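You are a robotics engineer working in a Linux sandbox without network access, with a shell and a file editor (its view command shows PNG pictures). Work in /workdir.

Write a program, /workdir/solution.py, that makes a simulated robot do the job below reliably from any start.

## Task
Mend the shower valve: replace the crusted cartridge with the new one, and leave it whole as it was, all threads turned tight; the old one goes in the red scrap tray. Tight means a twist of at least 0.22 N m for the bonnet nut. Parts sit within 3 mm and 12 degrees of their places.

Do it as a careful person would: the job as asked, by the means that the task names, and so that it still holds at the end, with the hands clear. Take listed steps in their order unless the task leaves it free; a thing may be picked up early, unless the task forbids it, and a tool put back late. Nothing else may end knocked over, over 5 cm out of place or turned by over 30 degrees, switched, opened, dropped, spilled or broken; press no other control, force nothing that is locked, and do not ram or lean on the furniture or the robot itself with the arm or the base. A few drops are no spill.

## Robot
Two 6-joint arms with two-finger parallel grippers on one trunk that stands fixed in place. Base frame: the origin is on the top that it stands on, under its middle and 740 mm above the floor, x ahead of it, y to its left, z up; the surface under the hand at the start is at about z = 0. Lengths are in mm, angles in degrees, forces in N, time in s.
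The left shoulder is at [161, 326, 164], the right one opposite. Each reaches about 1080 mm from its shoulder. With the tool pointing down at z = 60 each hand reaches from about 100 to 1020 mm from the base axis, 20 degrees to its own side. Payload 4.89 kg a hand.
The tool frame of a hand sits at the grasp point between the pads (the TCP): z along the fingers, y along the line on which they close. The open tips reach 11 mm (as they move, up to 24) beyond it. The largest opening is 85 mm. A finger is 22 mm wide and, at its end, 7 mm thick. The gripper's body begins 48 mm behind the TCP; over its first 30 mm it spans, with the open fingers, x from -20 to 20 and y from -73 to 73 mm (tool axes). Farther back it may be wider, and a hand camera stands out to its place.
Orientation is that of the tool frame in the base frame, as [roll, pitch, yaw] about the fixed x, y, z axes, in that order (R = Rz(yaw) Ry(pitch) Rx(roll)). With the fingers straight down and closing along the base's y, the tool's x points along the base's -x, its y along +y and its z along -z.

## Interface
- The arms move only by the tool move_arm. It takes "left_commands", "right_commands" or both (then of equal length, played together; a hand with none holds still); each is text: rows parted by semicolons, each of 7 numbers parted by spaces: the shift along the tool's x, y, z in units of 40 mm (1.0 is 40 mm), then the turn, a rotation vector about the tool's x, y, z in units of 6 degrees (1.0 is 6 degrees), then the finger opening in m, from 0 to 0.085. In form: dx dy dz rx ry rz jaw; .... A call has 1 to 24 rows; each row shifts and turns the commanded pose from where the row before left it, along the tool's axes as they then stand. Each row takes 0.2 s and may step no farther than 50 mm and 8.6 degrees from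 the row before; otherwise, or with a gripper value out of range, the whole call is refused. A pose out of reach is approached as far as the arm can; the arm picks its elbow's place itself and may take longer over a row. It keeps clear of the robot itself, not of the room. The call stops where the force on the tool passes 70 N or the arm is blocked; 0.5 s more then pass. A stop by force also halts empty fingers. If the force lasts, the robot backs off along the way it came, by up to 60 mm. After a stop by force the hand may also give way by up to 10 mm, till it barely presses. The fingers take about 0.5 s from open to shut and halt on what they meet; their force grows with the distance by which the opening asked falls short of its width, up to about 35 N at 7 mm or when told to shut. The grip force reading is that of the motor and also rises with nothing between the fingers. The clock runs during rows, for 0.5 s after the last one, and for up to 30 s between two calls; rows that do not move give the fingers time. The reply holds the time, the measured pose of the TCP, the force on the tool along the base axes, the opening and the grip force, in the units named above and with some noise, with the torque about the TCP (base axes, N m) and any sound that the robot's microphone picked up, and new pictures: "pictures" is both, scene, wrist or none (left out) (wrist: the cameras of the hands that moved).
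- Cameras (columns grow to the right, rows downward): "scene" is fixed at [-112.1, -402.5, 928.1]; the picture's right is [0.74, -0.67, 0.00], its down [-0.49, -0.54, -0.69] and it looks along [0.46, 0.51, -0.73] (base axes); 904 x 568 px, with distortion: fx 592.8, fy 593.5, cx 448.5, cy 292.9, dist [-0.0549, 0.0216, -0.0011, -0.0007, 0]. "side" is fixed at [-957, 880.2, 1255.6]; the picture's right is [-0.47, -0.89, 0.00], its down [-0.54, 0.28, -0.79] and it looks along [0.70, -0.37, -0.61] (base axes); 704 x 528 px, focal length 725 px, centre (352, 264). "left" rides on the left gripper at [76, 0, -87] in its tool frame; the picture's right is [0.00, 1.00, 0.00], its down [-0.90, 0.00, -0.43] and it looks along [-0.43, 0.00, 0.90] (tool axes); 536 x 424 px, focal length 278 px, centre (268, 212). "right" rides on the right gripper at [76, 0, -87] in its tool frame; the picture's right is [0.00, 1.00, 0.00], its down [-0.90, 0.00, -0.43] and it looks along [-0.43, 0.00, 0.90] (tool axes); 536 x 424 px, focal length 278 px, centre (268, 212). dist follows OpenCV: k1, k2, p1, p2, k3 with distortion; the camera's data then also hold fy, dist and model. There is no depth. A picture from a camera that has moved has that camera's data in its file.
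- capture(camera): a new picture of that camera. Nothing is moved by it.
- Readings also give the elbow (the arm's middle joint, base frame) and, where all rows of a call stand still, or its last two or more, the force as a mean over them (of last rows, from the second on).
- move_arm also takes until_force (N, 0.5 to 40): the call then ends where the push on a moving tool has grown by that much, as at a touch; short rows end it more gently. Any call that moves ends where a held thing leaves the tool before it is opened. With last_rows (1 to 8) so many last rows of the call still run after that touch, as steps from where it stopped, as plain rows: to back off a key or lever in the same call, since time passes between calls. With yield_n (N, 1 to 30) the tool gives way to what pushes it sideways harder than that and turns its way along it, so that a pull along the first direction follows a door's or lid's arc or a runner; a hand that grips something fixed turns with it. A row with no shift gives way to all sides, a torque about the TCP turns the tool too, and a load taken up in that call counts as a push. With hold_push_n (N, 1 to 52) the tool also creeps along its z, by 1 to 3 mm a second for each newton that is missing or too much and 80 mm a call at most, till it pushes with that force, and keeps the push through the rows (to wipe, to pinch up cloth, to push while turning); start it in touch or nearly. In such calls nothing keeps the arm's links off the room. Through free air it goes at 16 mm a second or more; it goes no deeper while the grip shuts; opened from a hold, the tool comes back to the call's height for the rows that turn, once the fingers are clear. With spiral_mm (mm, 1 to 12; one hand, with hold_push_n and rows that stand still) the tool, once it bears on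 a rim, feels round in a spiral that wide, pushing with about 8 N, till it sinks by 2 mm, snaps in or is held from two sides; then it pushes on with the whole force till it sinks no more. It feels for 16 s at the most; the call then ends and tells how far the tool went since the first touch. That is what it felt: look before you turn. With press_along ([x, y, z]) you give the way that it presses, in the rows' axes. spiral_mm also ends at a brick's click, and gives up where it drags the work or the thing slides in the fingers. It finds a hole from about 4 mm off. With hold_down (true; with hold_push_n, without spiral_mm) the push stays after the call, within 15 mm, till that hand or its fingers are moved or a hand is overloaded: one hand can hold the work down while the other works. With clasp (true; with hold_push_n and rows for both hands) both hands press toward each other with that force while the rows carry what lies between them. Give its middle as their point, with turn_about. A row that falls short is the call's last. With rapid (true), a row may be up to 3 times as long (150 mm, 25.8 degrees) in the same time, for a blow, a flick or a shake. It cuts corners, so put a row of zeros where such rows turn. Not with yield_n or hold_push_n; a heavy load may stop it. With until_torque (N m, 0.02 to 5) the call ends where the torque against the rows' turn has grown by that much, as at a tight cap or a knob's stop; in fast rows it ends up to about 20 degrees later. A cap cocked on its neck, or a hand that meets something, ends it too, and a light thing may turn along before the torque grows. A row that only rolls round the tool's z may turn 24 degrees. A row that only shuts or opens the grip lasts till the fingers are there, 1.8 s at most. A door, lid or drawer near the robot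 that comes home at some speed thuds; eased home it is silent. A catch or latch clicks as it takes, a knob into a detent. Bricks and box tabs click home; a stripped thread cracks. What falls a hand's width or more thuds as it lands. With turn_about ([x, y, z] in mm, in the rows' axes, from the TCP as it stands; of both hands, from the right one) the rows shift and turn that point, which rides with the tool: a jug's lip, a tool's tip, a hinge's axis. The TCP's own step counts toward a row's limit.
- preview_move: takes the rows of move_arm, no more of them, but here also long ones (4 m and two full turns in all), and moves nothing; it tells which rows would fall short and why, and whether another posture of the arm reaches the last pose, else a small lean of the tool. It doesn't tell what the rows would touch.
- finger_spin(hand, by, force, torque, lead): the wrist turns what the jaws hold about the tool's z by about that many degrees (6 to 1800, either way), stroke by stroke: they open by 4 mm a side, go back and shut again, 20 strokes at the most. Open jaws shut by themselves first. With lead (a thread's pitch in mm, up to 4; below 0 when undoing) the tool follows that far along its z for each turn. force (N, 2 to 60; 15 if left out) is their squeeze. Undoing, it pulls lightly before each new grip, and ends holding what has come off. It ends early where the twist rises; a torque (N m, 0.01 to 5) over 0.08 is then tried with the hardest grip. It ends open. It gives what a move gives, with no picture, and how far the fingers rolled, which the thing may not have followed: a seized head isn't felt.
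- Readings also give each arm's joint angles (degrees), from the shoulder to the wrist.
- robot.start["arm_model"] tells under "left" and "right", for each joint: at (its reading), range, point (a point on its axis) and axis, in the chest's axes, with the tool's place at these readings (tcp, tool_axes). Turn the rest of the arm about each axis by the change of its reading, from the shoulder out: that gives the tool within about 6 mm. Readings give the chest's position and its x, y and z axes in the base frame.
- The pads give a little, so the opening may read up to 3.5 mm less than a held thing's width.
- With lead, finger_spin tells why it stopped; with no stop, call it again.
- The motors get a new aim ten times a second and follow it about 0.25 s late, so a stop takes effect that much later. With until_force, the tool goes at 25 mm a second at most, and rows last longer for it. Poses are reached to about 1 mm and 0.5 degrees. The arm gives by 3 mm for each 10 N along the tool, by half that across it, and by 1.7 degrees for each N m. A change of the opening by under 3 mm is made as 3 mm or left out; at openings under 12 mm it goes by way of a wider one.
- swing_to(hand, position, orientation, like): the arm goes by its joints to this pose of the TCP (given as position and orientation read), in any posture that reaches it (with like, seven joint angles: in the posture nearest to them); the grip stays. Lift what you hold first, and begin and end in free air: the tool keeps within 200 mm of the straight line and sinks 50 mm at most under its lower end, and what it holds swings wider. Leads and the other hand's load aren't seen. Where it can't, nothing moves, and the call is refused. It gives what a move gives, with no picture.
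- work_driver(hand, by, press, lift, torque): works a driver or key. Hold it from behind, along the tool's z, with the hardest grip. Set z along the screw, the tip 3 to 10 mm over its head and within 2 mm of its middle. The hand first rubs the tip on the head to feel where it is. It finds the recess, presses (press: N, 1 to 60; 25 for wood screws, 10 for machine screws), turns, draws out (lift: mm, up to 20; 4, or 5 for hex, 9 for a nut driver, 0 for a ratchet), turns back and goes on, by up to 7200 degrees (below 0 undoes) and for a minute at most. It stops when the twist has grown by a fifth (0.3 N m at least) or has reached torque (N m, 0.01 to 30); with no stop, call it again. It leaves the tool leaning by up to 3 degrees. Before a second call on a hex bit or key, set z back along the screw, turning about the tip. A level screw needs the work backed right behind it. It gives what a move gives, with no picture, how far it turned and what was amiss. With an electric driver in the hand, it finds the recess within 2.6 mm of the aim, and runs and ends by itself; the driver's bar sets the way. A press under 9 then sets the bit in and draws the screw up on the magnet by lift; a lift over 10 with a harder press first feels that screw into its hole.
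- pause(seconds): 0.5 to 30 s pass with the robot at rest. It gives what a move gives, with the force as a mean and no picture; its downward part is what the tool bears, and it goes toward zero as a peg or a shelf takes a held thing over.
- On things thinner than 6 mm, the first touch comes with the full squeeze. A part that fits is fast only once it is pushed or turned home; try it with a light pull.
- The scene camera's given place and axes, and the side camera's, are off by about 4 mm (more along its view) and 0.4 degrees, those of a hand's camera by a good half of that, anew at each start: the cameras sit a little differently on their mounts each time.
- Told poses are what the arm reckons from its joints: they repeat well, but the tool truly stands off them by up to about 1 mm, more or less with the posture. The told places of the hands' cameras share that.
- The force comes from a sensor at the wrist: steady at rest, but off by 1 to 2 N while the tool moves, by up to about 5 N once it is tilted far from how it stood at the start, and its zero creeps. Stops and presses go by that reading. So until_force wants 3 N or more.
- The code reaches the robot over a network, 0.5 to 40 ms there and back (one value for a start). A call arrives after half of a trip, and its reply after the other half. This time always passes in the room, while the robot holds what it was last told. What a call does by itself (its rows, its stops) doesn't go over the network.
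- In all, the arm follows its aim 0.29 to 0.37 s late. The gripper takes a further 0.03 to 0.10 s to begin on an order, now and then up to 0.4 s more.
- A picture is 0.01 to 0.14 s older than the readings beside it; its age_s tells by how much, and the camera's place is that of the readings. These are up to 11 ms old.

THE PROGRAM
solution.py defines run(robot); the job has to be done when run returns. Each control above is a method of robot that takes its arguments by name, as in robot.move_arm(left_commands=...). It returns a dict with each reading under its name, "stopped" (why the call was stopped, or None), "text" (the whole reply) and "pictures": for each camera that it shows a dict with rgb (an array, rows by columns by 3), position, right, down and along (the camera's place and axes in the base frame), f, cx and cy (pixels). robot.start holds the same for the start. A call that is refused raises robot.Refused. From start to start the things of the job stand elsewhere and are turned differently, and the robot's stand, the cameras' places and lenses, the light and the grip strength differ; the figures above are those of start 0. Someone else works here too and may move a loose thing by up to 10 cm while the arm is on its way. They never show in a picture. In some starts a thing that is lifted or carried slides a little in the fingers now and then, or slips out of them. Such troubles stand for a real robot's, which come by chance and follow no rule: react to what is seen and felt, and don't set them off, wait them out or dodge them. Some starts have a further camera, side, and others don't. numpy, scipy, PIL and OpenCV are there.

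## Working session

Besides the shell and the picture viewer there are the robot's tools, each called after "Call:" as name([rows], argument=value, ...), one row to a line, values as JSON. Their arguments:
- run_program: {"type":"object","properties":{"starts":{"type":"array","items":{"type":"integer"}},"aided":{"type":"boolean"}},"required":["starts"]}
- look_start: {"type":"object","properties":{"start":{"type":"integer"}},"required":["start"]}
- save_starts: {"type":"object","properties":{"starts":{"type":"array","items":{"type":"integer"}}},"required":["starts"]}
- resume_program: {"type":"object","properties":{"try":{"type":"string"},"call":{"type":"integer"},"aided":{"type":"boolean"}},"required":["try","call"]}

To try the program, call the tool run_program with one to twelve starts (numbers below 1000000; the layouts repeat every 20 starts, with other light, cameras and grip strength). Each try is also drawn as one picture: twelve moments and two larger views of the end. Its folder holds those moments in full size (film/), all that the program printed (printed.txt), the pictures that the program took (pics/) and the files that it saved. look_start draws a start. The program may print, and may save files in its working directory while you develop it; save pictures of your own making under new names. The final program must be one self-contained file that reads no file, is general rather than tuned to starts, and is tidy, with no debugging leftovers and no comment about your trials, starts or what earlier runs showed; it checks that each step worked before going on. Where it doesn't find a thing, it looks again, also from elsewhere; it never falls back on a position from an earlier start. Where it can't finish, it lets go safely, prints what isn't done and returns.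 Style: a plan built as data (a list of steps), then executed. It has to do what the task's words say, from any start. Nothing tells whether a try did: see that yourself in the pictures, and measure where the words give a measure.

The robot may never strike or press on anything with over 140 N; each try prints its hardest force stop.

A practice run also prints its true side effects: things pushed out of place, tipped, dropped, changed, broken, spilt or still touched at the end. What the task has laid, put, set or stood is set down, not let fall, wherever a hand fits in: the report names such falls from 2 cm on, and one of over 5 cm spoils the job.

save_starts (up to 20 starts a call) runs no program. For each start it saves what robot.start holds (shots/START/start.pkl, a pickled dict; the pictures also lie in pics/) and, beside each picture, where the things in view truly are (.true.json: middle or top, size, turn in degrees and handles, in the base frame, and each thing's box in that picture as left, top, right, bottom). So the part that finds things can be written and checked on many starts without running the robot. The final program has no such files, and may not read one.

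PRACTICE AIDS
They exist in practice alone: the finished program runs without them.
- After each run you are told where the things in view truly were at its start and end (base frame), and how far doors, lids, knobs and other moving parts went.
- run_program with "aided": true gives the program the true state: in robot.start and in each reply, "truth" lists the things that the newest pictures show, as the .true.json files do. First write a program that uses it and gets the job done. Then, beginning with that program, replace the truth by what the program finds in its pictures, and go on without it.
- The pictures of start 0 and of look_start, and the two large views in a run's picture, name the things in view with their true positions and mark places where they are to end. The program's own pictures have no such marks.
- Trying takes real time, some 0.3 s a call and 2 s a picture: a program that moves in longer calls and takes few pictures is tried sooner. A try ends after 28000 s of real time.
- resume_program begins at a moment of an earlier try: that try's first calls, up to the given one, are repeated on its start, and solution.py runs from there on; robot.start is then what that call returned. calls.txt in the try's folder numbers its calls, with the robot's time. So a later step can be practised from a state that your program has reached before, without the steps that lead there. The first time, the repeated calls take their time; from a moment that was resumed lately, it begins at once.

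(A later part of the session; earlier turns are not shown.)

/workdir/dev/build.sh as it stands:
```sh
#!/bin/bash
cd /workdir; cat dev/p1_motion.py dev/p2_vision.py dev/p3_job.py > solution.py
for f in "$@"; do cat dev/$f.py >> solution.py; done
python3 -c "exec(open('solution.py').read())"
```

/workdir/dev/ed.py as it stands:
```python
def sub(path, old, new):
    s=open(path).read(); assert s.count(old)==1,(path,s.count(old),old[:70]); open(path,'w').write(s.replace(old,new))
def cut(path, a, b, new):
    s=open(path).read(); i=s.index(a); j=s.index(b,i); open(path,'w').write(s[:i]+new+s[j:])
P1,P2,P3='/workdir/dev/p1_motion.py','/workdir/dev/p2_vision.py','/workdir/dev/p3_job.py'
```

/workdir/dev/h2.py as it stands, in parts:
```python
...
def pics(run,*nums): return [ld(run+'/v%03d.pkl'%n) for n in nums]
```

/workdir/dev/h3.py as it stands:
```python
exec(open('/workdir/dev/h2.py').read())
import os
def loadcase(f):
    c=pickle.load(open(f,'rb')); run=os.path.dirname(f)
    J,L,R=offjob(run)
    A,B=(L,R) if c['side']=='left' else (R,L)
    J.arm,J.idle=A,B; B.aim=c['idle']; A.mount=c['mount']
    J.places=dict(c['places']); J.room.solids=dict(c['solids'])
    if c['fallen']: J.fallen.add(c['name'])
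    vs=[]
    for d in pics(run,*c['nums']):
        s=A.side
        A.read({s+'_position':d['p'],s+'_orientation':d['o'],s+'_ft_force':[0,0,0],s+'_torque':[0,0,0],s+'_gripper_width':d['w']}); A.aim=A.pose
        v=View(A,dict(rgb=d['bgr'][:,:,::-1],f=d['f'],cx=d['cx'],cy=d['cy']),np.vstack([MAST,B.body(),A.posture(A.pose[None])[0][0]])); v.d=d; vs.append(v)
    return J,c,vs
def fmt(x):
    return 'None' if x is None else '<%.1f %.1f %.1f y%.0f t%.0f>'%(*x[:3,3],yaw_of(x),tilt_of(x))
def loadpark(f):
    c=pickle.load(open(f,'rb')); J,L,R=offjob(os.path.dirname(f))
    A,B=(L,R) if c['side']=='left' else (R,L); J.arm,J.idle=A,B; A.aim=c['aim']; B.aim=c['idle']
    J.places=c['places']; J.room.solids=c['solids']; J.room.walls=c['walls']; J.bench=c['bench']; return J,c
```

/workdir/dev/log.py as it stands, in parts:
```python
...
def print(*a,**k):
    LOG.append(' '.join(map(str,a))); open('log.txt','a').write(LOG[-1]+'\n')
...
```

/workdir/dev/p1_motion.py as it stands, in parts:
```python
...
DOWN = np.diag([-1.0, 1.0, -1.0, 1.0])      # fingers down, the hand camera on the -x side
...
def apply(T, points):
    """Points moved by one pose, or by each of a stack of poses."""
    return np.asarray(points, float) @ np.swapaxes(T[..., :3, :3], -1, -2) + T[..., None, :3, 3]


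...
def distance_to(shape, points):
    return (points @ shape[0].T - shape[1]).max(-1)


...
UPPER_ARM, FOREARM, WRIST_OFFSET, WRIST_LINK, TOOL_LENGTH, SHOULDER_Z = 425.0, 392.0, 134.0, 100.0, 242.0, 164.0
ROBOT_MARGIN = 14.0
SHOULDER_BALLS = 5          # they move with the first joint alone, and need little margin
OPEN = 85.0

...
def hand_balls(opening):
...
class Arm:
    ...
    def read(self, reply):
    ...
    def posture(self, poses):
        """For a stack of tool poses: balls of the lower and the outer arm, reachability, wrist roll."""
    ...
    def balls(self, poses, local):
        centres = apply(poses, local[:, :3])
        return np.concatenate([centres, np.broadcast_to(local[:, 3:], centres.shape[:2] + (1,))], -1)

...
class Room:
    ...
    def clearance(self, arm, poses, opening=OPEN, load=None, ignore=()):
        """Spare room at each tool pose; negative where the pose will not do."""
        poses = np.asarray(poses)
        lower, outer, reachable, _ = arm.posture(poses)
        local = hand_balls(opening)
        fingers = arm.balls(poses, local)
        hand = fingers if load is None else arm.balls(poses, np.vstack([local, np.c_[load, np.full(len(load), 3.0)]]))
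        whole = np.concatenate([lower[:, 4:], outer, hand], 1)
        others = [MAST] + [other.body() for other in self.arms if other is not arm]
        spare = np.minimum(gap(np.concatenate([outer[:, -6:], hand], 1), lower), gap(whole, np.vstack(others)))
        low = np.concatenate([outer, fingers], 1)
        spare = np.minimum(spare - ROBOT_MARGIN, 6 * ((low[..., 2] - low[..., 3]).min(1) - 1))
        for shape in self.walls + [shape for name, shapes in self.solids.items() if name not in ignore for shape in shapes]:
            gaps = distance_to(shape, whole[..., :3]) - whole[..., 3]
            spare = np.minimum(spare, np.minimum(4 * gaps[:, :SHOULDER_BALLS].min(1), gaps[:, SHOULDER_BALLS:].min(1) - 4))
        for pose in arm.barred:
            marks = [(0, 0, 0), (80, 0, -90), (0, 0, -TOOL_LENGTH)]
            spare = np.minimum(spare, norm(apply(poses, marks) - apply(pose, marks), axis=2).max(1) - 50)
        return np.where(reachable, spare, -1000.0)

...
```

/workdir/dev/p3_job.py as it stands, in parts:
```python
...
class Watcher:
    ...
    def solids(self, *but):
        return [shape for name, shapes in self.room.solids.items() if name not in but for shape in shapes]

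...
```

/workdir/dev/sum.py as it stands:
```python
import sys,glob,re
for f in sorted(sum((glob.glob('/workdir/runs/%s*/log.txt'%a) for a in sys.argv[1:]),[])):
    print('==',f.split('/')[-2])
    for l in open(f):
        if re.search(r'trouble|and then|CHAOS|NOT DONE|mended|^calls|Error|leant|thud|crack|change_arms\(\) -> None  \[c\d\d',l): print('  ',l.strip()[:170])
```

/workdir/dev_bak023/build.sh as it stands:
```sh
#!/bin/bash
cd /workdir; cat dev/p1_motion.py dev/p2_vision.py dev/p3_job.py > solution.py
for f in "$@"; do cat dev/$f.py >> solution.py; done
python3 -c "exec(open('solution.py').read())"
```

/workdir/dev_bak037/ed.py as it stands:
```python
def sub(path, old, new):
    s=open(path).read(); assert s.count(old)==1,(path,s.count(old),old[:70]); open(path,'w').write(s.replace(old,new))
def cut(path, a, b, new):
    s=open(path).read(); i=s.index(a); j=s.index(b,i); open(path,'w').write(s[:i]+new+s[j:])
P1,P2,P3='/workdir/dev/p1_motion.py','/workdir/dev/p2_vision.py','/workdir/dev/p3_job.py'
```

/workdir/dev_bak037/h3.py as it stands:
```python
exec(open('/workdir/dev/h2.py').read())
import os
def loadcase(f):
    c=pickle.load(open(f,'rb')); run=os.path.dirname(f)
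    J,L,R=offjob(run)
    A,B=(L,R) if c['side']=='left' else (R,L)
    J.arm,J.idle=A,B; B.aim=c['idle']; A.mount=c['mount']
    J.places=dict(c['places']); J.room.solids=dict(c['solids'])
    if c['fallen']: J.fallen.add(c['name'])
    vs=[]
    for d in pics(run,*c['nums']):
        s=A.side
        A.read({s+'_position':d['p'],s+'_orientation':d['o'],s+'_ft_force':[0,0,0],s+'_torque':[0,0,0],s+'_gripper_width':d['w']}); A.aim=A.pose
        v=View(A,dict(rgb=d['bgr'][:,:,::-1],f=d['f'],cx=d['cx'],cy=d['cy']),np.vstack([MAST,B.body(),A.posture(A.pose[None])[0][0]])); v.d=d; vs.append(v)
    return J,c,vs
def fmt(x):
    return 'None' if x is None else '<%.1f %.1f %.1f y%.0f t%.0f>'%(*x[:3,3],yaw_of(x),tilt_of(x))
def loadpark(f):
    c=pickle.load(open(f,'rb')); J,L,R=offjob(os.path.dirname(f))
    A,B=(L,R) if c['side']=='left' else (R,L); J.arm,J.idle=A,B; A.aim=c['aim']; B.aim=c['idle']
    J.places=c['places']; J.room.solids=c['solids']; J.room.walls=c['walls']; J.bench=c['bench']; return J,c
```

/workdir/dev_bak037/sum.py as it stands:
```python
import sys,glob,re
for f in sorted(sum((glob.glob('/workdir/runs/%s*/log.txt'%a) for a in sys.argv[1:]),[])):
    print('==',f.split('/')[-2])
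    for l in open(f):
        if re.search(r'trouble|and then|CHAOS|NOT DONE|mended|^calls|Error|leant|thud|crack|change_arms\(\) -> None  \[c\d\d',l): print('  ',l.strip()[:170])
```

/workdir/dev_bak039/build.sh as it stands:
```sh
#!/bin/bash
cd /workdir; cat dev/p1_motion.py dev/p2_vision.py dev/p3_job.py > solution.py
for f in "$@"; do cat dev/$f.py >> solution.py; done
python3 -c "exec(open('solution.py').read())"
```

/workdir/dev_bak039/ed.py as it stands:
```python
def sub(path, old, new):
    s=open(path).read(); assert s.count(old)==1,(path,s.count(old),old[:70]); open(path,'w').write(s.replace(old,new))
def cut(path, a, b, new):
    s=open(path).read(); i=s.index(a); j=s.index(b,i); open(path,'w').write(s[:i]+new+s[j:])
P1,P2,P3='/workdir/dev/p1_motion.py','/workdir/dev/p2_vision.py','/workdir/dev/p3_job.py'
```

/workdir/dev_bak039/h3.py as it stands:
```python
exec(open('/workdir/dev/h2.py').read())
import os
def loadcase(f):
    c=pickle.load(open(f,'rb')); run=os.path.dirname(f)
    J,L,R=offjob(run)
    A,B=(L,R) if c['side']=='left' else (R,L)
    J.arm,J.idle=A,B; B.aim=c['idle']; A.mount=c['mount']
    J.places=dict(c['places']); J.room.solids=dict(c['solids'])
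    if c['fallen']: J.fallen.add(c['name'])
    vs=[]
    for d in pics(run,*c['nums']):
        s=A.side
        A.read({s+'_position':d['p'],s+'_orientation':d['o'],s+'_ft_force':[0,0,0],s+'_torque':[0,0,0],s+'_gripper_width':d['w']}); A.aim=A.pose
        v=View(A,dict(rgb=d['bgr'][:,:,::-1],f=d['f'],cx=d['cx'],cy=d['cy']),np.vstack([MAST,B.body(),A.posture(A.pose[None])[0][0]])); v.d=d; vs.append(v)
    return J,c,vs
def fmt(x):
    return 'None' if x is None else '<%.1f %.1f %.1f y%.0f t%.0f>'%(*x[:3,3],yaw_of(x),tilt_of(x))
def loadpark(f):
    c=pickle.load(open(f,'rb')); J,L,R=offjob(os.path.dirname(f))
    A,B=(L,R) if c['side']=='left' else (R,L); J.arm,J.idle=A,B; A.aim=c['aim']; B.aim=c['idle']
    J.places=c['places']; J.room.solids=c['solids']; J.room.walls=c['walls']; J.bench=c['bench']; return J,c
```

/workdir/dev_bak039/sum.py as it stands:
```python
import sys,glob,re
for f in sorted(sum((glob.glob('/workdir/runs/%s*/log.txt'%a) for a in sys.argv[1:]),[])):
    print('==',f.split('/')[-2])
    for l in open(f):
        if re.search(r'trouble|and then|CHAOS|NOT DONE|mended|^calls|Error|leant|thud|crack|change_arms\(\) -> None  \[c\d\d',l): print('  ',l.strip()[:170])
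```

View /workdir/runs/039_start8/film.png

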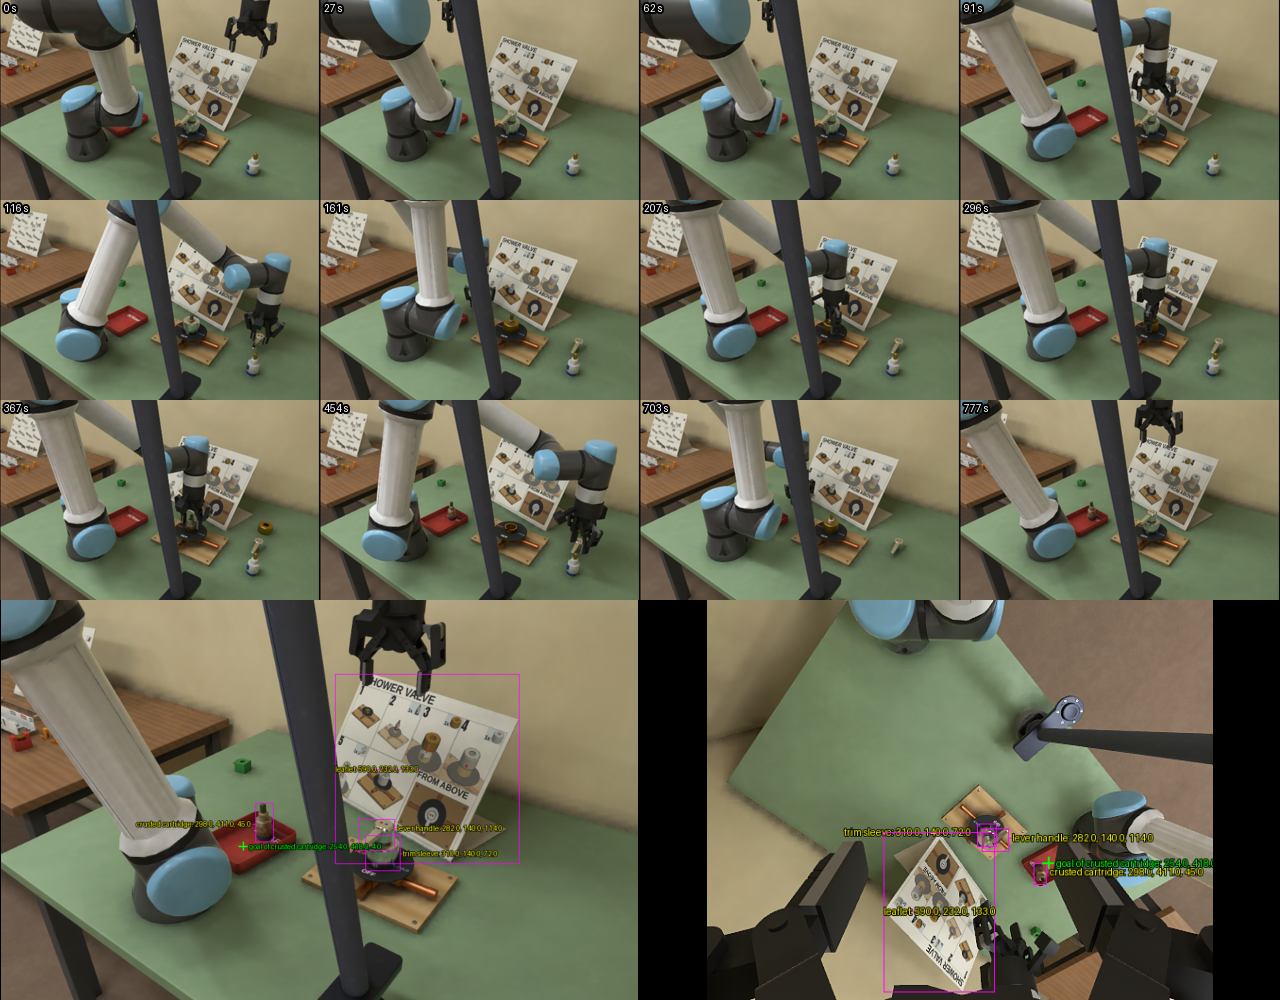

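```bash
cd /workdir; sed -n 1,38p runs/039_start8/log.txt | cut -c1-200; sed -n 186,200p runs/039_start8/calls.txt | cut -c1-260; grep -l leant runs/*/log.txt | tr '\n' ' '; grep -h leant runs/0[23]*/log.txt | cut -c1-150
```

```text
clear the idle arm away
    change_arms() -> None  [c4 v0 0.0s] 
find the valve and the scrap tray
    map_bench([4]) -> [4]  [c16 v4 0.1s] ([(279, -113), (508, 660), (621, -84), (680, -148)], [-790.0, -640.0])
    find_large(valve, [4]) -> (0.69, <310.2 140.3 -1.1 y-180 t0>)  [c16 v4 3.5s] 
    find_large(tray, [4]) -> (0.84, <253.4 416.7 -1.1 y172 t1>)  [c16 v4 2.1s] 
    find_large(leaflet, [4]) -> (0.95, <494.9 260.6 -0.5 y-16 t1>)  [c16 v4 0.7s] 
    calibrate([4]) -> [4]  [c28 v8 0.8s] <310.0 140.3 0.0 y-180 t0> mount [ 0.13 -1.38 -1.46]
    map_bench([4]) -> [2]  [c28 v8 0.3s] ([(279, -112), (508, 662)], [-790.0, -640.0])
find the new cartridge
    map_bench([4], new cartridge) -> [2]  [c40 v12 0.4s] ([(278, -114), (509, 663)], [-790.0, -640.0])
    recognise(new cartridge, [ 278.12 -114.82    0.  ], [3]) -> (0.82, <281.6 -104.6 0.6 y-41 t0>)  [c49 v15 3.4s] v15
    locate(new cartridge) -> <281.6 -104.7 0.0 y-41 t0>  [c49 v15 4.5s] mid [ 280.24 -103.51   41.2 ] TRUE [280.0, -104.0, 41.0] y-41.0 t0
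take the handle off
    recognise(handle, [309.96 140.26  97.5 ], [2]) -> (0.90, <310.2 140.1 98.5 y0 t2>)  [c56 v17 0.0s] v17
    locate(handle) -> <310.0 140.3 97.5 y0 t0>  [c56 v17 0.3s] mid [282.46 140.22 113.8 ] TRUE [282.0, 140.0, 113.0] y0.0 t2
    choose_grasps(handle, <310.0 140.3 97.5 y0 t0>, [60]) -> [8]  [c56 v17 0.5s] tool <310.0 140.3 125.5 y0 t0> w36
    lower(-6.00, 5) -> True  [c72 v21 0.0s] at <419.4 -79.8 -0.3 y0 t0> F [0.3 0.  0.5]
    recognise(handle, [419.5  -79.99   0.  ], [2]) -> (0.88, <420.2 -79.6 0.5 y1 t1>)  [c81 v24 0.0s] v24
    locate(handle) -> <419.9 -79.9 0.0 y0 t0>  [c81 v24 0.3s] mid [392.41 -80.05  16.3 ] TRUE [392.0, -80.0, 16.0] y0.0 t0
take the sleeve off
    recognise(sleeve, [309.96 140.26  50.  ], [2]) -> (0.90, <310.3 140.3 50.7 y1 t0>)  [c87 v26 0.0s] v26
    locate(sleeve) -> <310.0 140.3 50.0 y0 t0>  [c87 v26 0.2s] mid [309.96 140.26  72.15] TRUE [310.0, 140.0, 72.0] y0.0 t0
    choose_grasps(sleeve, <310.0 140.3 50.0 y0 t0>, [60]) -> [22]  [c87 v26 1.3s] tool <310.0 140.3 80.0 y-150 t0> w60
   [96 152s move_arm] heard: pop
      held 0.72 0.74 moved [-0.29  0.03  0.1 ] tilt 0.4 w 59.1 v30 <424.6 360.2 22.6 y0 t0>
    lower(-6.00, 5) -> True  [c103 v30 0.0s] at <424.6 360.1 0.0 y0 t0> F [0.8 0.1 1. ]
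    recognise(sleeve, [424. 360.   0.], [2]) -> (0.84, <425.2 359.6 0.2 y-2 t1>)  [c113 v33 0.0s] v33
    locate(sleeve) -> <424.6 360.3 0.0 y0 t0>  [c113 v33 0.3s] mid [424.57 360.27  22.15] TRUE [425.0, 360.0, 22.0] y0.0 t0
unscrew the bonnet nut
    recognise(nut, [309.96 140.26  55.  ], [2]) -> (0.88, <310.3 140.7 55.8 y1 t1>)  [c119 v35 0.0s] v35
    locate(nut) -> <310.0 140.3 55.0 y0 t0>  [c119 v35 0.3s] mid [309.96 140.26  71.15] TRUE [310.0, 140.0, 71.0] y0.0 t0
    choose_grasps(nut, <310.0 140.3 55.0 y0 t0>, [60]) -> [22]  [c119 v35 1.3s] tool <310.0 140.3 80.0 y30 t0> w54
    unscrew(55.00) -> None  [c185 v37 0.2s] 
   [193 327s move_arm] the left forearm leant on something, up to 5 N
    lower(-6.00, 5) -> True  [c193 v39 0.0s] at <535.3 -72.3 -0.7 y0 t0> F [ 0.7 -1.   1.4]
    recognise(nut, [536. -72.   0.], [2]) -> (0.89, <535.1 -72.2 0.8 y0 t0>)  [c202 v42 0.1s] v42
    locate(nut) -> <535.2 -72.2 0.0 y0 t0>  [c202 v42 0.3s] mid [535.15 -72.23  16.15] TRUE [535.0, -73.0, 16.0] y-32.0 t0
186 317.1 s move_arm
187 318.0 s move_arm
188 318.4 s preview_move
189 318.4 s preview_move
190 323.5 s move_arm
191 324.4 s move_arm
192 325.4 s move_arm
193 327.4 s move_arm
194 328.2 s move_arm
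195 329.4 s move_arm
196 331.5 s move_arm
197 331.6 s preview_move
198 332.7 s move_arm
199 333.6 s move_arm
200 333.6 s preview_move
runs/039_start8/log.txt    [193 327s move_arm] the left forearm leant on something, up to 5 N
```

```bash
cd /workdir; ls runs/039_start8/park*; cat > dev/t21.py <<'EOF'
exec(open('/workdir/dev/h3.py').read())
np.set_printoptions(precision=1,suppress=True,linewidth=150)
J,c=loadpark('runs/039_start8/park035.pkl')
d=pics('runs/039_start8',39,40)
for x in d: print(x['p'],x['o'],x['tag'])
A=J.arm; x=d[1]; s='left'
A.read({s+'_position':x['p'],s+'_orientation':x['o'],s+'_ft_force':[0,0,0],s+'_torque':[0,0,0],s+'_gripper_width':x['w']})
T=A.pose[None]
print(fmt(A.pose@DOWN), J.room.clearance(A,T,54,ignore=['nut']))
lower,outer,_,_=A.posture(T)
sh=J.room.solids['leaflet'][0]
for nm,b in (('lower',lower[0]),('outer',outer[0]),('hand',A.balls(T,hand_balls(54))[0])):
    g=distance_to(sh,b[:,:3])-b[:,3]
    print(nm,g)
print(outer[0])
print(apply(J.places['leaflet'],[(150,-210,265),(0,-210,0),(193,-210,0)]))
EOF
python3 dev/t21.py; python3 dev/pk.py runs/039_start8/v00[1-4].pkl runs/039_start8/v04[01].pkl -c 2
```

```text
runs/039_start8/park017.pkl
runs/039_start8/park026.pkl
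runs/039_start8/park035.pkl
[535.8, -72.6, 46.7] [179.8, -0.1, -150.0] gauge nut
[535.2, -72.2, 24.7] [179.9, -0.1, -150.0] gauge nut
<535.2 -72.2 24.7 y30 t0> [13.1]
lower [400.1 400.1 405.7 430.2 438.  447.1 456.2 465.2 469.7 465.4 461.2 456.9 452.7 448.4 444.1 439.9 435.6 431.3 427.1 422.8]
outer [387.  398.1 409.2 420.3 395.4 353.9 312.4 270.8 229.3 187.8 146.2 104.7  63.2  21.6  17.1  30.   43.   56.   66.2  35.3  48.1  60.9  57.7  57.7]
hand [ 62.7  52.7  52.7  56.7 128.3 114.1  42.1 110.5 110.5 119.2 119.2 110.  109.4 110.   68.2  68.2  76.8  76.8  61.4  53.9  43.3]
[[256.5 251.1 502.   56. ]
 [233.7 218.2 502.   56. ]
 [211.  185.3 502.   56. ]
 [188.2 152.5 502.   56. ]
 [267.9 267.6 502.   42. ]
 [296.6 247.7 475.8  42. ]
 [325.2 227.9 449.7  42. ]
 [353.9 208.  423.6  42. ]
 [382.5 188.2 397.5  42. ]
 [411.2 168.4 371.4  42. ]
 [439.9 148.5 345.3  42. ]
 [468.5 128.7 319.2  42. ]
 [497.2 108.8 293.   42. ]
 [525.8  89.  266.9  42. ]
 [537.2 105.4 266.9  41. ]
 [510.7  67.1 266.9  41. ]
 [484.1  28.7 266.9  41. ]
 [457.5  -9.7 266.9  41. ]
 [445.3  -9.7 267.   41. ]
 [478.2 -32.5 266.9  41. ]
 [511.1 -55.3 266.8  41. ]
 [544.  -78.  266.7  41. ]
 [535.8 -72.4 286.7  41. ]
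 [535.7 -72.3 246.7  41. ]]
[[580.9  17.3 265. ]
 [436.8  58.9   0. ]
 [622.3   5.4   0. ]]
```

View /workdir/dev/a.png

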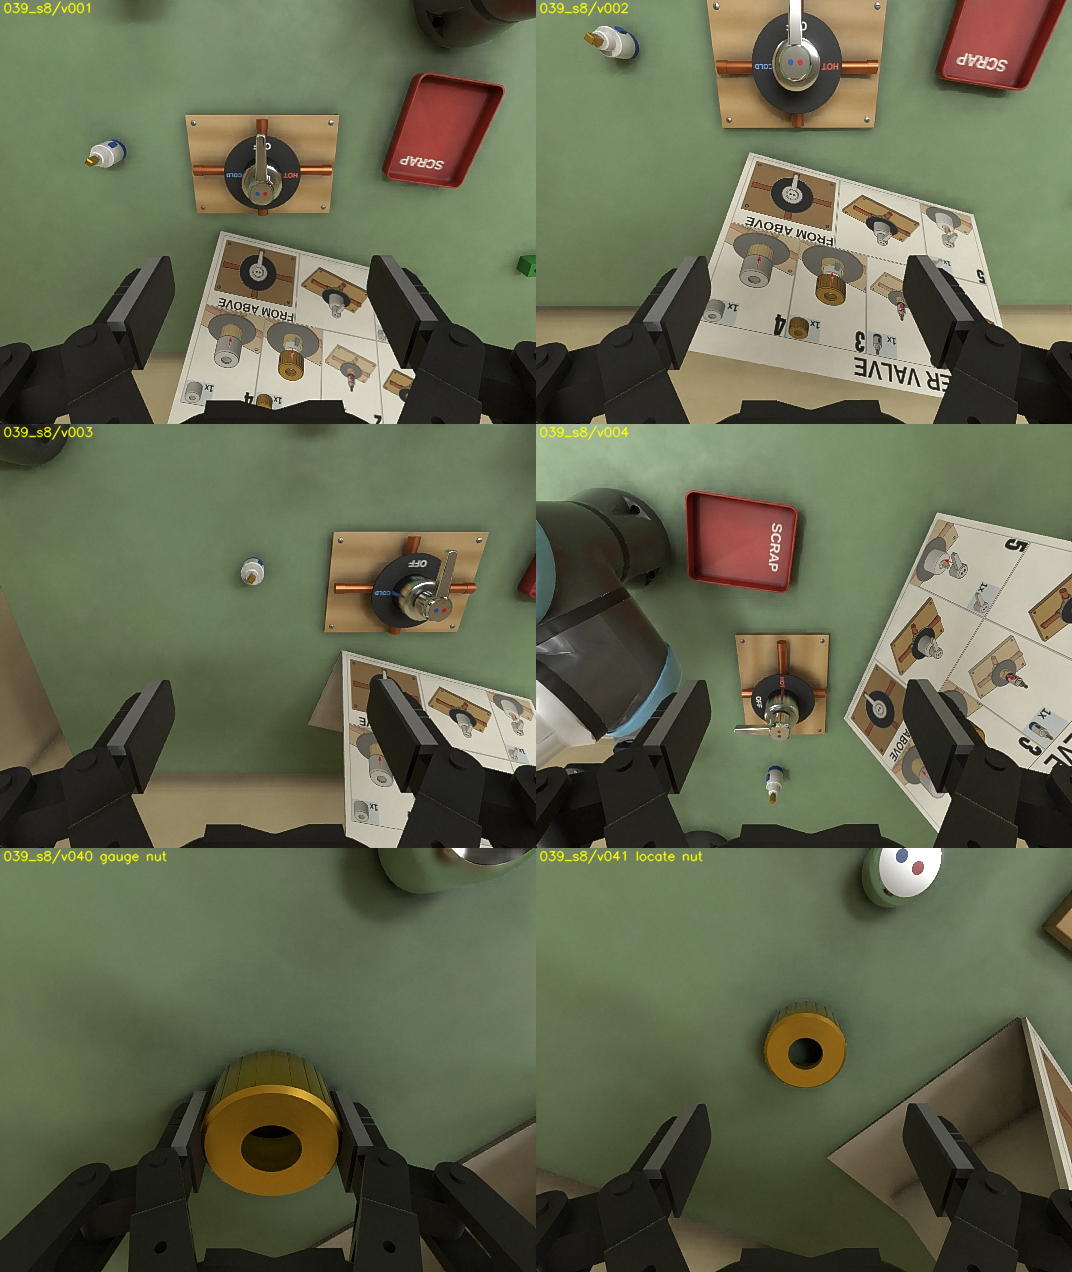

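```bash
cd /workdir; cat > /tmp/e2.py <<'EOF'
exec(open('/workdir/dev/ed.py').read())
sub(P1,"""ROBOT_MARGIN = 14.0
""","""ROBOT_MARGIN = 14.0
LINK_MARGIN = 22.0          # the outer arm's housings have corners that stand out of its balls
""")
sub(P1,"""        for shape in self.walls + [shape for name, shapes in self.solids.items() if name not in ignore for shape in shapes]:
            gaps = distance_to(shape, whole[..., :3]) - whole[..., 3]
""","""        radii = np.concatenate([lower[:, 4:, 3], outer[..., 3] + LINK_MARGIN, hand[..., 3]], 1)
        for shape in self.walls + [shape for name, shapes in self.solids.items() if name not in ignore for shape in shapes]:
            gaps = distance_to(shape, whole[..., :3]) - radii
""")
EOF
python3 /tmp/e2.py; python3 dev/t21.py | sed -n 3p; dev/build.sh spy log
```

```text
<535.2 -72.2 24.7 y30 t0> [-8.9]
```

Call:
run_program(starts=[8,9,10,11,18,19], aided=true)

```text
start 8: the program ran to its end; ended at 796 s after 456 calls; force stops 0; side effects: none; picture: runs/040_start8/film.png
truly, at the start (base frame, mm): new cartridge middle [280.0, -104.0, 41.0], turned -131.0 degrees; lever handle middle [282.0, 140.0, 113.0], turned -90.0 degrees; trim sleeve middle [310.0, 140.0, 72.0], turned -90.0 degrees; red scrap tray top [254.0, 418.0, 4.0], turned -98.0 degrees; scrap tray middle [254.0, 418.0, 15.0], turned -98.0 degrees; green coil middle [510.0, 680.0, 14.0], turned -173.0 degrees; leaflet middle [586.0, 234.0, 133.0], turned -106.0 degrees
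truly, at the end (base frame, mm): new cartridge middle [308.0, 140.0, 77.0], turned -90.0 degrees; lever handle middle [282.0, 140.0, 113.0], turned -90.0 degrees; trim sleeve middle [310.0, 140.0, 72.0], turned -90.0 degrees; crusted cartridge middle [296.0, 412.0, 45.0], turned 82.0 degrees; red scrap tray top [254.0, 418.0, 4.0], turned -98.0 degrees; leaflet middle [586.0, 234.0, 133.0], turned -106.0 degrees
the valve is mended | calls 456 time 795.7 cpu 37 | troubles 0

start 9: the program ran to its end; ended at 721 s after 443 calls; force stops 0; side effects: none; picture: runs/040_start9/film.png
truly, at the start (base frame, mm): new cartridge middle [157.0, -318.0, 41.0], turned -45.0 degrees; lever handle middle [282.0, -110.0, 113.0], turned -90.0 degrees; trim sleeve middle [310.0, -110.0, 72.0], turned -90.0 degrees; red scrap tray top [201.0, 170.0, 4.0], turned -78.0 degrees; leaflet middle [554.0, -196.0, 133.0], turned -100.0 degrees
truly, at the end (base frame, mm): lever handle middle [282.0, -110.0, 114.0], turned -90.0 degrees; trim sleeve middle [310.0, -110.0, 72.0], turned -91.0 degrees; crusted cartridge middle [202.0, 170.0, 45.0], turned -53.0 degrees; red scrap tray top [201.0, 170.0, 4.0], turned -78.0 degrees; leaflet middle [554.0, -196.0, 133.0], turned -100.0 degrees
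the valve is mended | calls 443 time 721.0 cpu 42 | troubles 1

start 10: the program ran to its end; ended at 768 s after 435 calls; force stops 0; side effects: none; picture: runs/040_start10/film.png
truly, at the start (base frame, mm): new cartridge middle [286.0, -90.0, 41.0], turned 103.0 degrees; lever handle middle [232.0, 140.0, 113.0], turned -90.0 degrees; trim sleeve middle [260.0, 140.0, 72.0], turned -90.0 degrees; red scrap tray top [315.0, 432.0, 4.0], turned -113.0 degrees; leaflet middle [545.0, 50.0, 133.0], turned -81.0 degrees; green coil middle [460.0, 680.0, 14.0], turned -173.0 degrees; scrap tray middle [315.0, 432.0, 15.0], turned -113.0 degrees
truly, at the end (base frame, mm): new cartridge middle [259.0, 140.0, 77.0], turned -90.0 degrees; lever handle middle [232.0, 140.0, 114.0], turned -90.0 degrees; trim sleeve middle [260.0, 140.0, 72.0], turned -100.0 degrees; crusted cartridge middle [317.0, 431.0, 45.0], turned 99.0 degrees; red scrap tray top [315.0, 432.0, 4.0], turned -113.0 degrees; leaflet middle [545.0, 50.0, 133.0], turned -81.0 degrees
the valve is mended | calls 435 time 768.0 cpu 41 | troubles 1

start 11: the program ran to its end; ended at 802 s after 468 calls; force stops 0; side effects: none; picture: runs/040_start11/film.png
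truly, at the start (base frame, mm): new cartridge middle [317.0, -188.0, 41.0], turned 99.0 degrees; lever handle middle [282.0, 40.0, 113.0], turned -90.0 degrees; trim sleeve middle [310.0, 40.0, 72.0], turned -90.0 degrees; red scrap tray top [258.0, 350.0, 4.0], turned -122.0 degrees; leaflet middle [561.0, -45.0, 133.0], turned -108.0 degrees; green coil middle [510.0, 580.0, 14.0], turned -173.0 degrees
truly, at the end (base frame, mm): new cartridge middle [308.0, 40.0, 77.0], turned -89.0 degrees; lever handle middle [281.0, 40.0, 114.0], turned -90.0 degrees; trim sleeve middle [310.0, 40.0, 72.0], turned -90.0 degrees; crusted cartridge middle [277.0, 337.0, 45.0], turned 28.0 degrees; red scrap tray top [258.0, 350.0, 4.0], turned -122.0 degrees; leaflet middle [561.0, -45.0, 133.0], turned -108.0 degrees
the valve is mended | calls 468 time 802.4 cpu 43 | troubles 2

start 18: the program ran to its end; ended at 734 s after 462 calls; force stops 0; side effects: none; picture: runs/040_start18/film.png
truly, at the start (base frame, mm): new cartridge middle [119.0, -220.0, 41.0], turned 118.0 degrees; lever handle middle [282.0, -110.0, 113.0], turned -90.0 degrees; trim sleeve middle [310.0, -110.0, 72.0], turned -90.0 degrees; red scrap tray top [196.0, 156.0, 4.0], turned -120.0 degrees; leaflet middle [536.0, -183.0, 133.0], turned -109.0 degrees; green coil middle [510.0, 431.0, 14.0], turned -173.0 degrees
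truly, at the end (base frame, mm): new cartridge middle [309.0, -110.0, 77.0], turned -90.0 degrees; lever handle middle [282.0, -110.0, 114.0], turned -90.0 degrees; trim sleeve middle [310.0, -110.0, 72.0], turned -83.0 degrees; crusted cartridge middle [199.0, 153.0, 45.0], turned 30.0 degrees; red scrap tray top [196.0, 156.0, 4.0], turned -120.0 degrees; leaflet middle [536.0, -183.0, 133.0], turned -109.0 degrees
the valve is mended | calls 462 time 733.9 cpu 39 | troubles 1

start 19: the program ran to its end; ended at 945 s after 524 calls; force stops 0; side effects: none; picture: runs/040_start19/film.png
truly, at the start (base frame, mm): new cartridge middle [306.0, -225.0, 41.0], turned 116.0 degrees; lever handle middle [232.0, -60.0, 113.0], turned -90.0 degrees; trim sleeve middle [260.0, -60.0, 72.0], turned -90.0 degrees; red scrap tray top [194.0, 177.0, 4.0], turned -75.0 degrees; leaflet middle [504.0, -161.0, 133.0], turned -93.0 degrees
truly, at the end (base frame, mm): new cartridge middle [258.0, -60.0, 77.0], turned -90.0 degrees; lever handle middle [231.0, -60.0, 114.0], turned -90.0 degrees; trim sleeve middle [260.0, -60.0, 72.0], turned 15.0 degrees; crusted cartridge middle [193.0, 176.0, 45.0], turned -45.0 degrees; red scrap tray top [194.0, 177.0, 4.0], turned -75.0 degrees; leaflet middle [505.0, -161.0, 133.0], turned -93.0 degrees; scrap tray middle [194.0, 177.0, 15.0], turned -75.0 degrees
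the valve is mended | calls 524 time 944.8 cpu 92 | troubles 3
```

```bash
cd /workdir; python3 dev/sum.py 040; grep -n -A60 -m1 'trouble:' runs/040_start19/log.txt | cut -c1-200 | head -120
```

```text
== 040_start10
   trouble: the fingers touched something on their way to the nut
   the valve is mended
   calls 435 time 768.0 cpu 41
== 040_start11
   trouble: the new cartridge has slid in the fingers
   trouble: stopped in row 6 (left hand): the held thing left the tool; the commanded pose is now the measured one
   the valve is mended
   calls 468 time 802.4 cpu 43
== 040_start18
   trouble: the sleeve has slid in the fingers
   the valve is mended
   calls 462 time 733.9 cpu 39
== 040_start19
   trouble: stopped in row 15 (left hand): the held thing left the tool; the commanded pose is now the measured one
   [131 236s move_arm] heard: thud
   trouble: stopped in row 9 (left hand): the held thing left the tool; the commanded pose is now the measured one
   trouble: stopped in row 1 (left hand): the held thing left the tool; the commanded pose is now the measured one
   the valve is mended
   calls 524 time 944.8 cpu 92
== 040_start8
   the valve is mended
   calls 456 time 795.7 cpu 37
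== 040_start9
   trouble: stopped in row 10 (left hand): the held thing left the tool; the commanded pose is now the measured one
   the valve is mended
   calls 443 time 721.0 cpu 42
26:  trouble: stopped in row 15 (left hand): the held thing left the tool; the commanded pose is now the measured one
27-    let_go() -> None  [c103 v29 0.0s] 
28-    recognise(sleeve, [429.47  68.7    0.  ], [2]) -> (0.93, <523.1 148.3 44.7 y-178 t180>)  [c110 v31 2.7s] v31
29-    recognise(sleeve, [523.1  148.28  44.67], [2]) -> (0.91, <523.3 147.9 44.4 y177 t180>)  [c117 v33 1.7s] v33
30-    recognise(handle, [411.   160.12   0.  ], [2]) -> (0.87, <410.6 159.4 0.4 y0 t1>)  [c117 v33 0.0s] v33
31-    locate(sleeve) -> <523.3 147.9 44.4 y177 t180>  [c117 v33 5.0s] mid [523.27 147.88  22.24] TRUE [523.0, 148.0, 22.0] y69.0 t180
32-    choose_grasps(sleeve, <523.3 147.9 44.4 y177 t180>, [324], False) -> [411]  [c117 v33 7.0s] tool <523.6 153.1 25.2 y87 t60> w60
33-   [131 236s move_arm] heard: thud
34-  trouble: stopped in row 9 (left hand): the held thing left the tool; the commanded pose is now the measured one
35-    let_go() -> None  [c134 v36 0.0s] 
36-    recognise(sleeve, [467.87  83.21   0.  ], [2]) -> (0.53, <318.5 18.8 52.6 y-164 t107>)  [c140 v38 8.8s] v38
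37-    map_bench([4], sleeve) -> [1]  [c152 v42 0.4s] ([(630, 173)], [-742.0, -760.0])
38-    recognise(sleeve, [630.48 173.14   0.  ], [2]) -> (0.84, <621.0 185.9 29.4 y-140 t90>)  [c158 v44 1.9s] v44
39-    locate(sleeve) -> <621.0 185.9 29.4 y-140 t90>  [c158 v44 12.2s] mid [603.94 171.72  29.48] TRUE [604.0, 171.0, 30.0] y39.0 t90
40-    choose_grasps(sleeve, <621.0 185.9 29.4 y-140 t90>, [216], False) -> [16]  [c158 v44 1.9s] tool <603.9 171.7 29.5 y40 t0> w60
41-    lower(24.00, 5) -> True  [c175 v48 0.0s] at <500.9 133.1 29.2 y30 t90> F [ 0.  -0.6  1.8]
42-    recognise(sleeve, [500.83 132.91  30.  ], [2]) -> (0.82, <499.7 136.3 29.7 y30 t89>)  [c184 v51 0.0s] v51
43-    locate(sleeve) -> <499.7 136.3 29.7 y30 t89>  [c184 v51 0.2s] mid [518.85 147.38  29.98] TRUE [518.0, 147.0, 30.0] y-150.0 t90
44-    choose_grasps(sleeve, <499.7 136.3 29.7 y30 t89>, [216], False) -> [32]  [c184 v51 4.3s] tool <518.9 147.4 30.0 y-150 t29> w60
45-    lower(-6.00, 5) -> True  [c201 v55 0.0s] at <520.4 144.0 0.5 y-90 t0> F [-0.3 -3.7  2.8]
46-    recognise(sleeve, [520. 144.   0.], [2]) -> (0.91, <520.3 143.8 -0.1 y-90 t0>)  [c211 v58 0.0s] v58
47-    locate(sleeve) -> <520.5 143.6 -0.0 y-90 t0>  [c211 v58 0.3s] mid [520.54 143.58  22.15] TRUE [520.0, 144.0, 22.0] y15.0 t0
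48-unscrew the bonnet nut
49-    recognise(nut, [260.23 -59.9   55.  ], [2]) -> (0.88, <260.3 -60.4 55.5 y2 t1>)  [c217 v60 0.0s] v60
50-    locate(nut) -> <260.2 -59.9 55.0 y0 t0>  [c217 v60 0.3s] mid [260.23 -59.9   71.15] TRUE [260.0, -60.0, 71.0] y0.0 t0
51-    choose_grasps(nut, <260.2 -59.9 55.0 y0 t0>, [60]) -> [22]  [c217 v60 1.4s] tool <260.2 -59.9 80.0 y-90 t0> w54
52-    unscrew(55.00) -> None  [c283 v62 0.2s] 
53-    lower(-6.00, 5) -> True  [c291 v64 0.0s] at <199.7 -272.1 -0.1 y0 t0> F [-1.1 -0.9  1. ]
54-    recognise(nut, [ 200. -272.    0.], [2]) -> (0.90, <200.1 -272.7 0.2 y2 t0>)  [c300 v67 0.1s] v67
55-    locate(nut) -> <200.0 -272.7 0.0 y0 t0>  [c300 v67 0.3s] mid [ 199.96 -272.65   16.15] TRUE [200.0, -273.0, 16.0] y-32.0 t0
56-put the crusted cartridge in the scrap tray
57-    recognise(tray, [192.94 175.99   0.  ], [2]) -> (0.80, <193.2 177.0 -4.0 y15 t1>)  [c307 v69 0.0s] v69
58-    locate(tray) -> <194.1 177.1 -0.0 y15 t0>  [c307 v69 0.3s] mid [194.09 177.11  15.  ] TRUE [194.0, 177.0, 4.0] y15.0 tNone
59-    recognise(old cartridge, [260.23 -59.9   36.  ], [2]) -> (0.86, <260.1 -60.5 36.3 y0 t0>)  [c314 v71 0.1s] v71
60-    locate(old cartridge) -> <260.2 -59.9 36.0 y0 t0>  [c314 v71 0.3s] mid [258.48 -59.91  77.2 ] TRUE [258.0, -60.0, 77.0] y0.0 t0
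61-    choose_grasps(old cartridge, <260.2 -59.9 36.0 y0 t0>, [180]) -> [10]  [c314 v71 1.9s] tool <260.2 -59.9 92.0 y0 t0> w35
62-    lower(-2.00, 5) -> True  [c330 v75 0.0s] at <193.9 176.7 3.7 y46 t0> F [ 0.1 -1.1  1.3]
63-    recognise(tray, [194.09 177.11  -0.  ], [2]) -> (0.86, <196.0 177.7 -4.4 y15 t1>)  [c339 v78 0.0s] v78
64-    locate(tray) -> <196.3 177.7 -0.0 y15 t0>  [c339 v78 0.3s] mid [196.25 177.7   15.  ] TRUE [194.0, 177.0, 4.0] y15.0 tNone
65-    recognise(old cartridge, [194.09 177.11   4.  ], [2]) -> (0.91, <194.2 177.1 4.1 y45 t0>)  [c345 v80 0.1s] v80
66-    locate(old cartridge) -> <194.2 177.1 4.1 y45 t0>  [c345 v80 0.3s] mid [192.77 175.94  45.34] TRUE [193.0, 176.0, 45.0] y45.0 t0
67-put the new cartridge in
68-    recognise(new cartridge, [ 304.19 -225.45    0.  ], [3]) -> (0.80, <304.2 -225.6 0.2 y-154 t0>)  [c355 v83 0.1s] v83
69-    locate(new cartridge) -> <304.1 -225.6 0.0 y-154 t0>  [c355 v83 0.5s] mid [ 305.68 -224.82   41.2 ] TRUE [306.0, -225.0, 41.0] y-154.0 t0
70-    choose_grasps(new cartridge, <304.1 -225.6 0.0 y-154 t0>, [1]) -> [10]  [c355 v83 0.1s] tool <304.1 -225.6 56.0 y176 t0> w35
71-    lower(31.00, 10) -> True  [c371 v87 0.0s] at <259.7 -60.0 35.8 y-0 t0> F [-0.1 -1.2  1.1]
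72-    recognise(new cartridge, [260.23 -59.9   36.  ], [3]) -> (0.88, <259.9 -59.9 36.2 y-1 t0>)  [c382 v90 0.1s] v90
73-    locate(new cartridge) -> <260.2 -59.9 36.0 y0 t0>  [c382 v90 0.4s] mid [258.48 -59.91  77.2 ] TRUE [258.0, -60.0, 77.0] y0.0 t0
74-    choose_grasps(new cartridge, <260.2 -59.9 36.0 y0 t0>, [1]) -> [10]  [c382 v90 0.1s] tool <260.2 -59.9 92.0 y0 t0> w35
75-    press(new cartridge, <260.2 -59.9 36.0 y0 t0>) -> 35.70  [c387 v90 0.1s] TRUE [258.0, -60.0, 77.0] y0.0 t0
76-screw the bonnet nut on tight
77-    recognise(nut, [ 199.96 -272.65    0.  ], [2]) -> (0.90, <199.8 -272.5 0.3 y-2 t0>)  [c393 v92 0.1s] v92
78-    locate(nut) -> <199.7 -272.5 0.0 y0 t0>  [c393 v92 0.3s] mid [ 199.73 -272.5    16.15] TRUE [200.0, -273.0, 16.0] y-32.0 t0
79-    choose_grasps(nut, <199.7 -272.5 0.0 y0 t0>, [12]) -> [22]  [c393 v92 0.4s] tool <199.7 -272.5 25.0 y90 t0> w54
80-    lower(55.00, 10) -> True  [c409 v96 0.0s] at <260.1 -60.0 60.4 y0 t0> F [-0.1 -1.2  0.8]
81-    recognise(nut, [260.23 -59.9   60.  ], [2]) -> (0.87, <260.2 -59.9 60.5 y-1 t1>)  [c418 v98 0.1s] v98
82-    locate(nut) -> <260.2 -59.9 60.5 y0 t0>  [c418 v98 0.3s] mid [260.23 -59.9   76.61] TRUE [260.0, -60.0, 76.0] y-32.0 t0
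83-    choose_grasps(nut, <260.2 -59.9 60.5 y0 t0>, [1]) -> [22]  [c418 v98 0.2s] tool <260.2 -59.9 85.5 y-180 t0> w54
84-   [425 788s finger_spin] fingers rolled: 920.0 | strokes: 6
85-   [427 812s finger_spin] fingers rolled: 128.0 | strokes: 3 | stopped: the twist at the wrist rose to the torque asked for
86-      twist [-0.36 -0.44  0.05] -> [ 0.06 -0.12 -0.23] F [ 1.2 -2.3 -0.3]
```

```bash
cd /workdir; for f in runs/0{29,30,38,39,40}*/log.txt; do echo "$f $(grep -E 'fingers rolled' $f | sed -E 's/.*rolled: ([-0-9.]+) \| strokes: ([0-9]+).*/\1(\2)/' | tr '\n' ' ') $(grep -E '^      twist' $f | sed 's/  */ /g'| tr '\n' ' ') $(grep -E 'press\(nut' $f | sed -E 's/.*-> ([0-9.]+).*TRUE/\1 TRUE/' | tr '\n' ' ')"; done | cut -c6-230
```

```text
029_start1/log.txt 1010.0(7) 79.0(3)   twist [ 0.07 0.56 -0.12] -> [ 0.13 0.25 -0.08] F [-1.4 2. 4.1]  54.73 TRUE [310.0, -10.0, 71.0] y177.0 t0 
030_start2/log.txt 1107.0(8)   twist [-0.07 -0.73 -0.13] -> [-0.07 -0.54 -0.06] F [-1.7 1.8 0.5]  55.53 TRUE [310.0, -10.0, 71.0] y-54.0 t0 
030_start3/log.txt 1010.0(7) 95.0(3)   twist [ 0.3 0.28 -0.01] -> [-0.58 -0.39 0.05] F [0. 0.8 0.3]  54.93 TRUE [260.0, -60.0, 71.0] y-53.0 t0 
030_start4/log.txt 890.0(6) 214.0(4) 0.0(2)   twist [ 0.74 -0.31 0.38] -> [0.02 0.16 0.77] F [1. 0.4 0.9]  twist [-0.34 0.21 0.08] -> [-0.21 0.29 0.45] F [0.2 0.8 1.9]  55.03 TRUE [310.0, 190.0, 71.0] y-55.0 t0 
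030_start5/log.txt 980.0(6) 105.0(3)   twist [ 0.59 -0.69 -0.05] -> [ 0.45 -0.53 0.4 ] F [ 1.6 -2.3 0.9]  54.73 TRUE [310.0, 190.0, 71.0] y-47.0 t0 
030_start6/log.txt 1050.0(7) 39.0(2) 0.0(2)   twist [-0.08 0.05 -0.21] -> [0.29 0.18 0.31] F [3.3 0.2 1.1]  twist [-0.55 -0.07 -0.32] -> [-0.06 0.09 -0.18] F [ 0.2 -0.1 1. ]  55.43 TRUE [310.0, 90.0, 71.0] y-50.0 t0 
030_start7/log.txt 920.0(6) 126.0(3)   twist [0.49 0.52 0.01] -> [-0.41 -0.27 -0.09] F [0. 2.1 0.2]  55.03 TRUE [310.0, -10.0, 71.0] y-49.0 t0 
038_start12/log.txt   
038_start13/log.txt 1000.0(7) 80.0(3)   twist [ 0.38 -0.26 0.04] -> [ 0.66 -0.44 0.12] F [-0.4 -0.9 -0.2]  54.63 TRUE [310.0, 190.0, 71.0] y22.0 t0 
038_start14/log.txt 1048.0(8)   twist [ 0.12 0.16 -0.01] -> [0.09 0.16 0.04] F [-0.9 2.4 1.9]  55.33 TRUE [260.0, -60.0, 71.0] y-50.0 t0 
038_start15/log.txt 1010.0(7) 79.0(3)   twist [-0.07 0.23 0.23] -> [-0.33 0.22 0.08] F [ 1.8 1.3 -0.5]  55.13 TRUE [310.0, -10.0, 71.0] y-1.0 t0 
038_start16/log.txt 1091.0(8)   twist [0.04 0.24 0.21] -> [0.05 0.28 0. ] F [-1.2 1.7 4.8]  55.13 TRUE [210.0, 140.0, 71.0] y-52.0 t0 
038_start17/log.txt 1070.0(7) 31.0(2)   twist [-0.24 0.29 -0.6 ] -> [-0.13 0.55 -0.29] F [-0.2 0.9 1. ]  55.13 TRUE [310.0, -10.0, 71.0] y-48.0 t0 
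039_start8/log.txt 900.0(6) 361.0(7)   twist [0. 0.12 0.01] -> [-0.04 0.24 0.42] F [ 1.3 -0.1 0.9]  54.63 TRUE [310.0, 140.0, 71.0] y-56.0 t0 
040_start10/log.txt 1080.0(7) 7.0(2)   twist [ 0.62 -0.21 0.15] -> [-0.33 0.18 -0.29] F [0.3 0.2 0.1]  55.23 TRUE [260.0, 140.0, 71.0] y-52.0 t0 
040_start11/log.txt 970.0(6) 133.0(3)   twist [ 0.11 -0.84 -0.54] -> [0.02 0.44 0.11] F [ 1.7 -0.9 0.1]  55.03 TRUE [310.0, 40.0, 71.0] y-48.0 t0 
040_start18/log.txt 1046.0(8)   twist [ 0. 0.03 -0.04] -> [-1.01 -0.75 -0.04] F [-0.1 0.9 0.1]  55.53 TRUE [310.0, -110.0, 71.0] y-2.0 t0 
040_start19/log.txt 920.0(6) 128.0(3)   twist [-0.36 -0.44 0.05] -> [ 0.06 -0.12 -0.23] F [ 1.2 -2.3 -0.3]  55.03 TRUE [260.0, -60.0, 71.0] y-49.0 t0 
040_start8/log.txt 900.0(6) 187.0(4) 0.0(2) 0.0(2)   twist [ 0.81 -0.27 -0.12] -> [-0.54 0.7 -0.05] F [1.3 1. 0.1]  twist [ 0.64 -0.7 0.43] -> [ 0.37 -0.34 0.66] F [-1. -1.8 0.6]  twist [-0.32 0.51 0.08] -> [ 0.26 -0.32 0. ] 
040_start9/log.txt 920.0(6) 131.0(3)   twist [ 0.21 0.27 -0.33] -> [ 0.58 0.58 -0.1 ] F [ 1.4 -0.8 0.1]  55.23 TRUE [310.0, -110.0, 71.0] y-5.0 t0 
```

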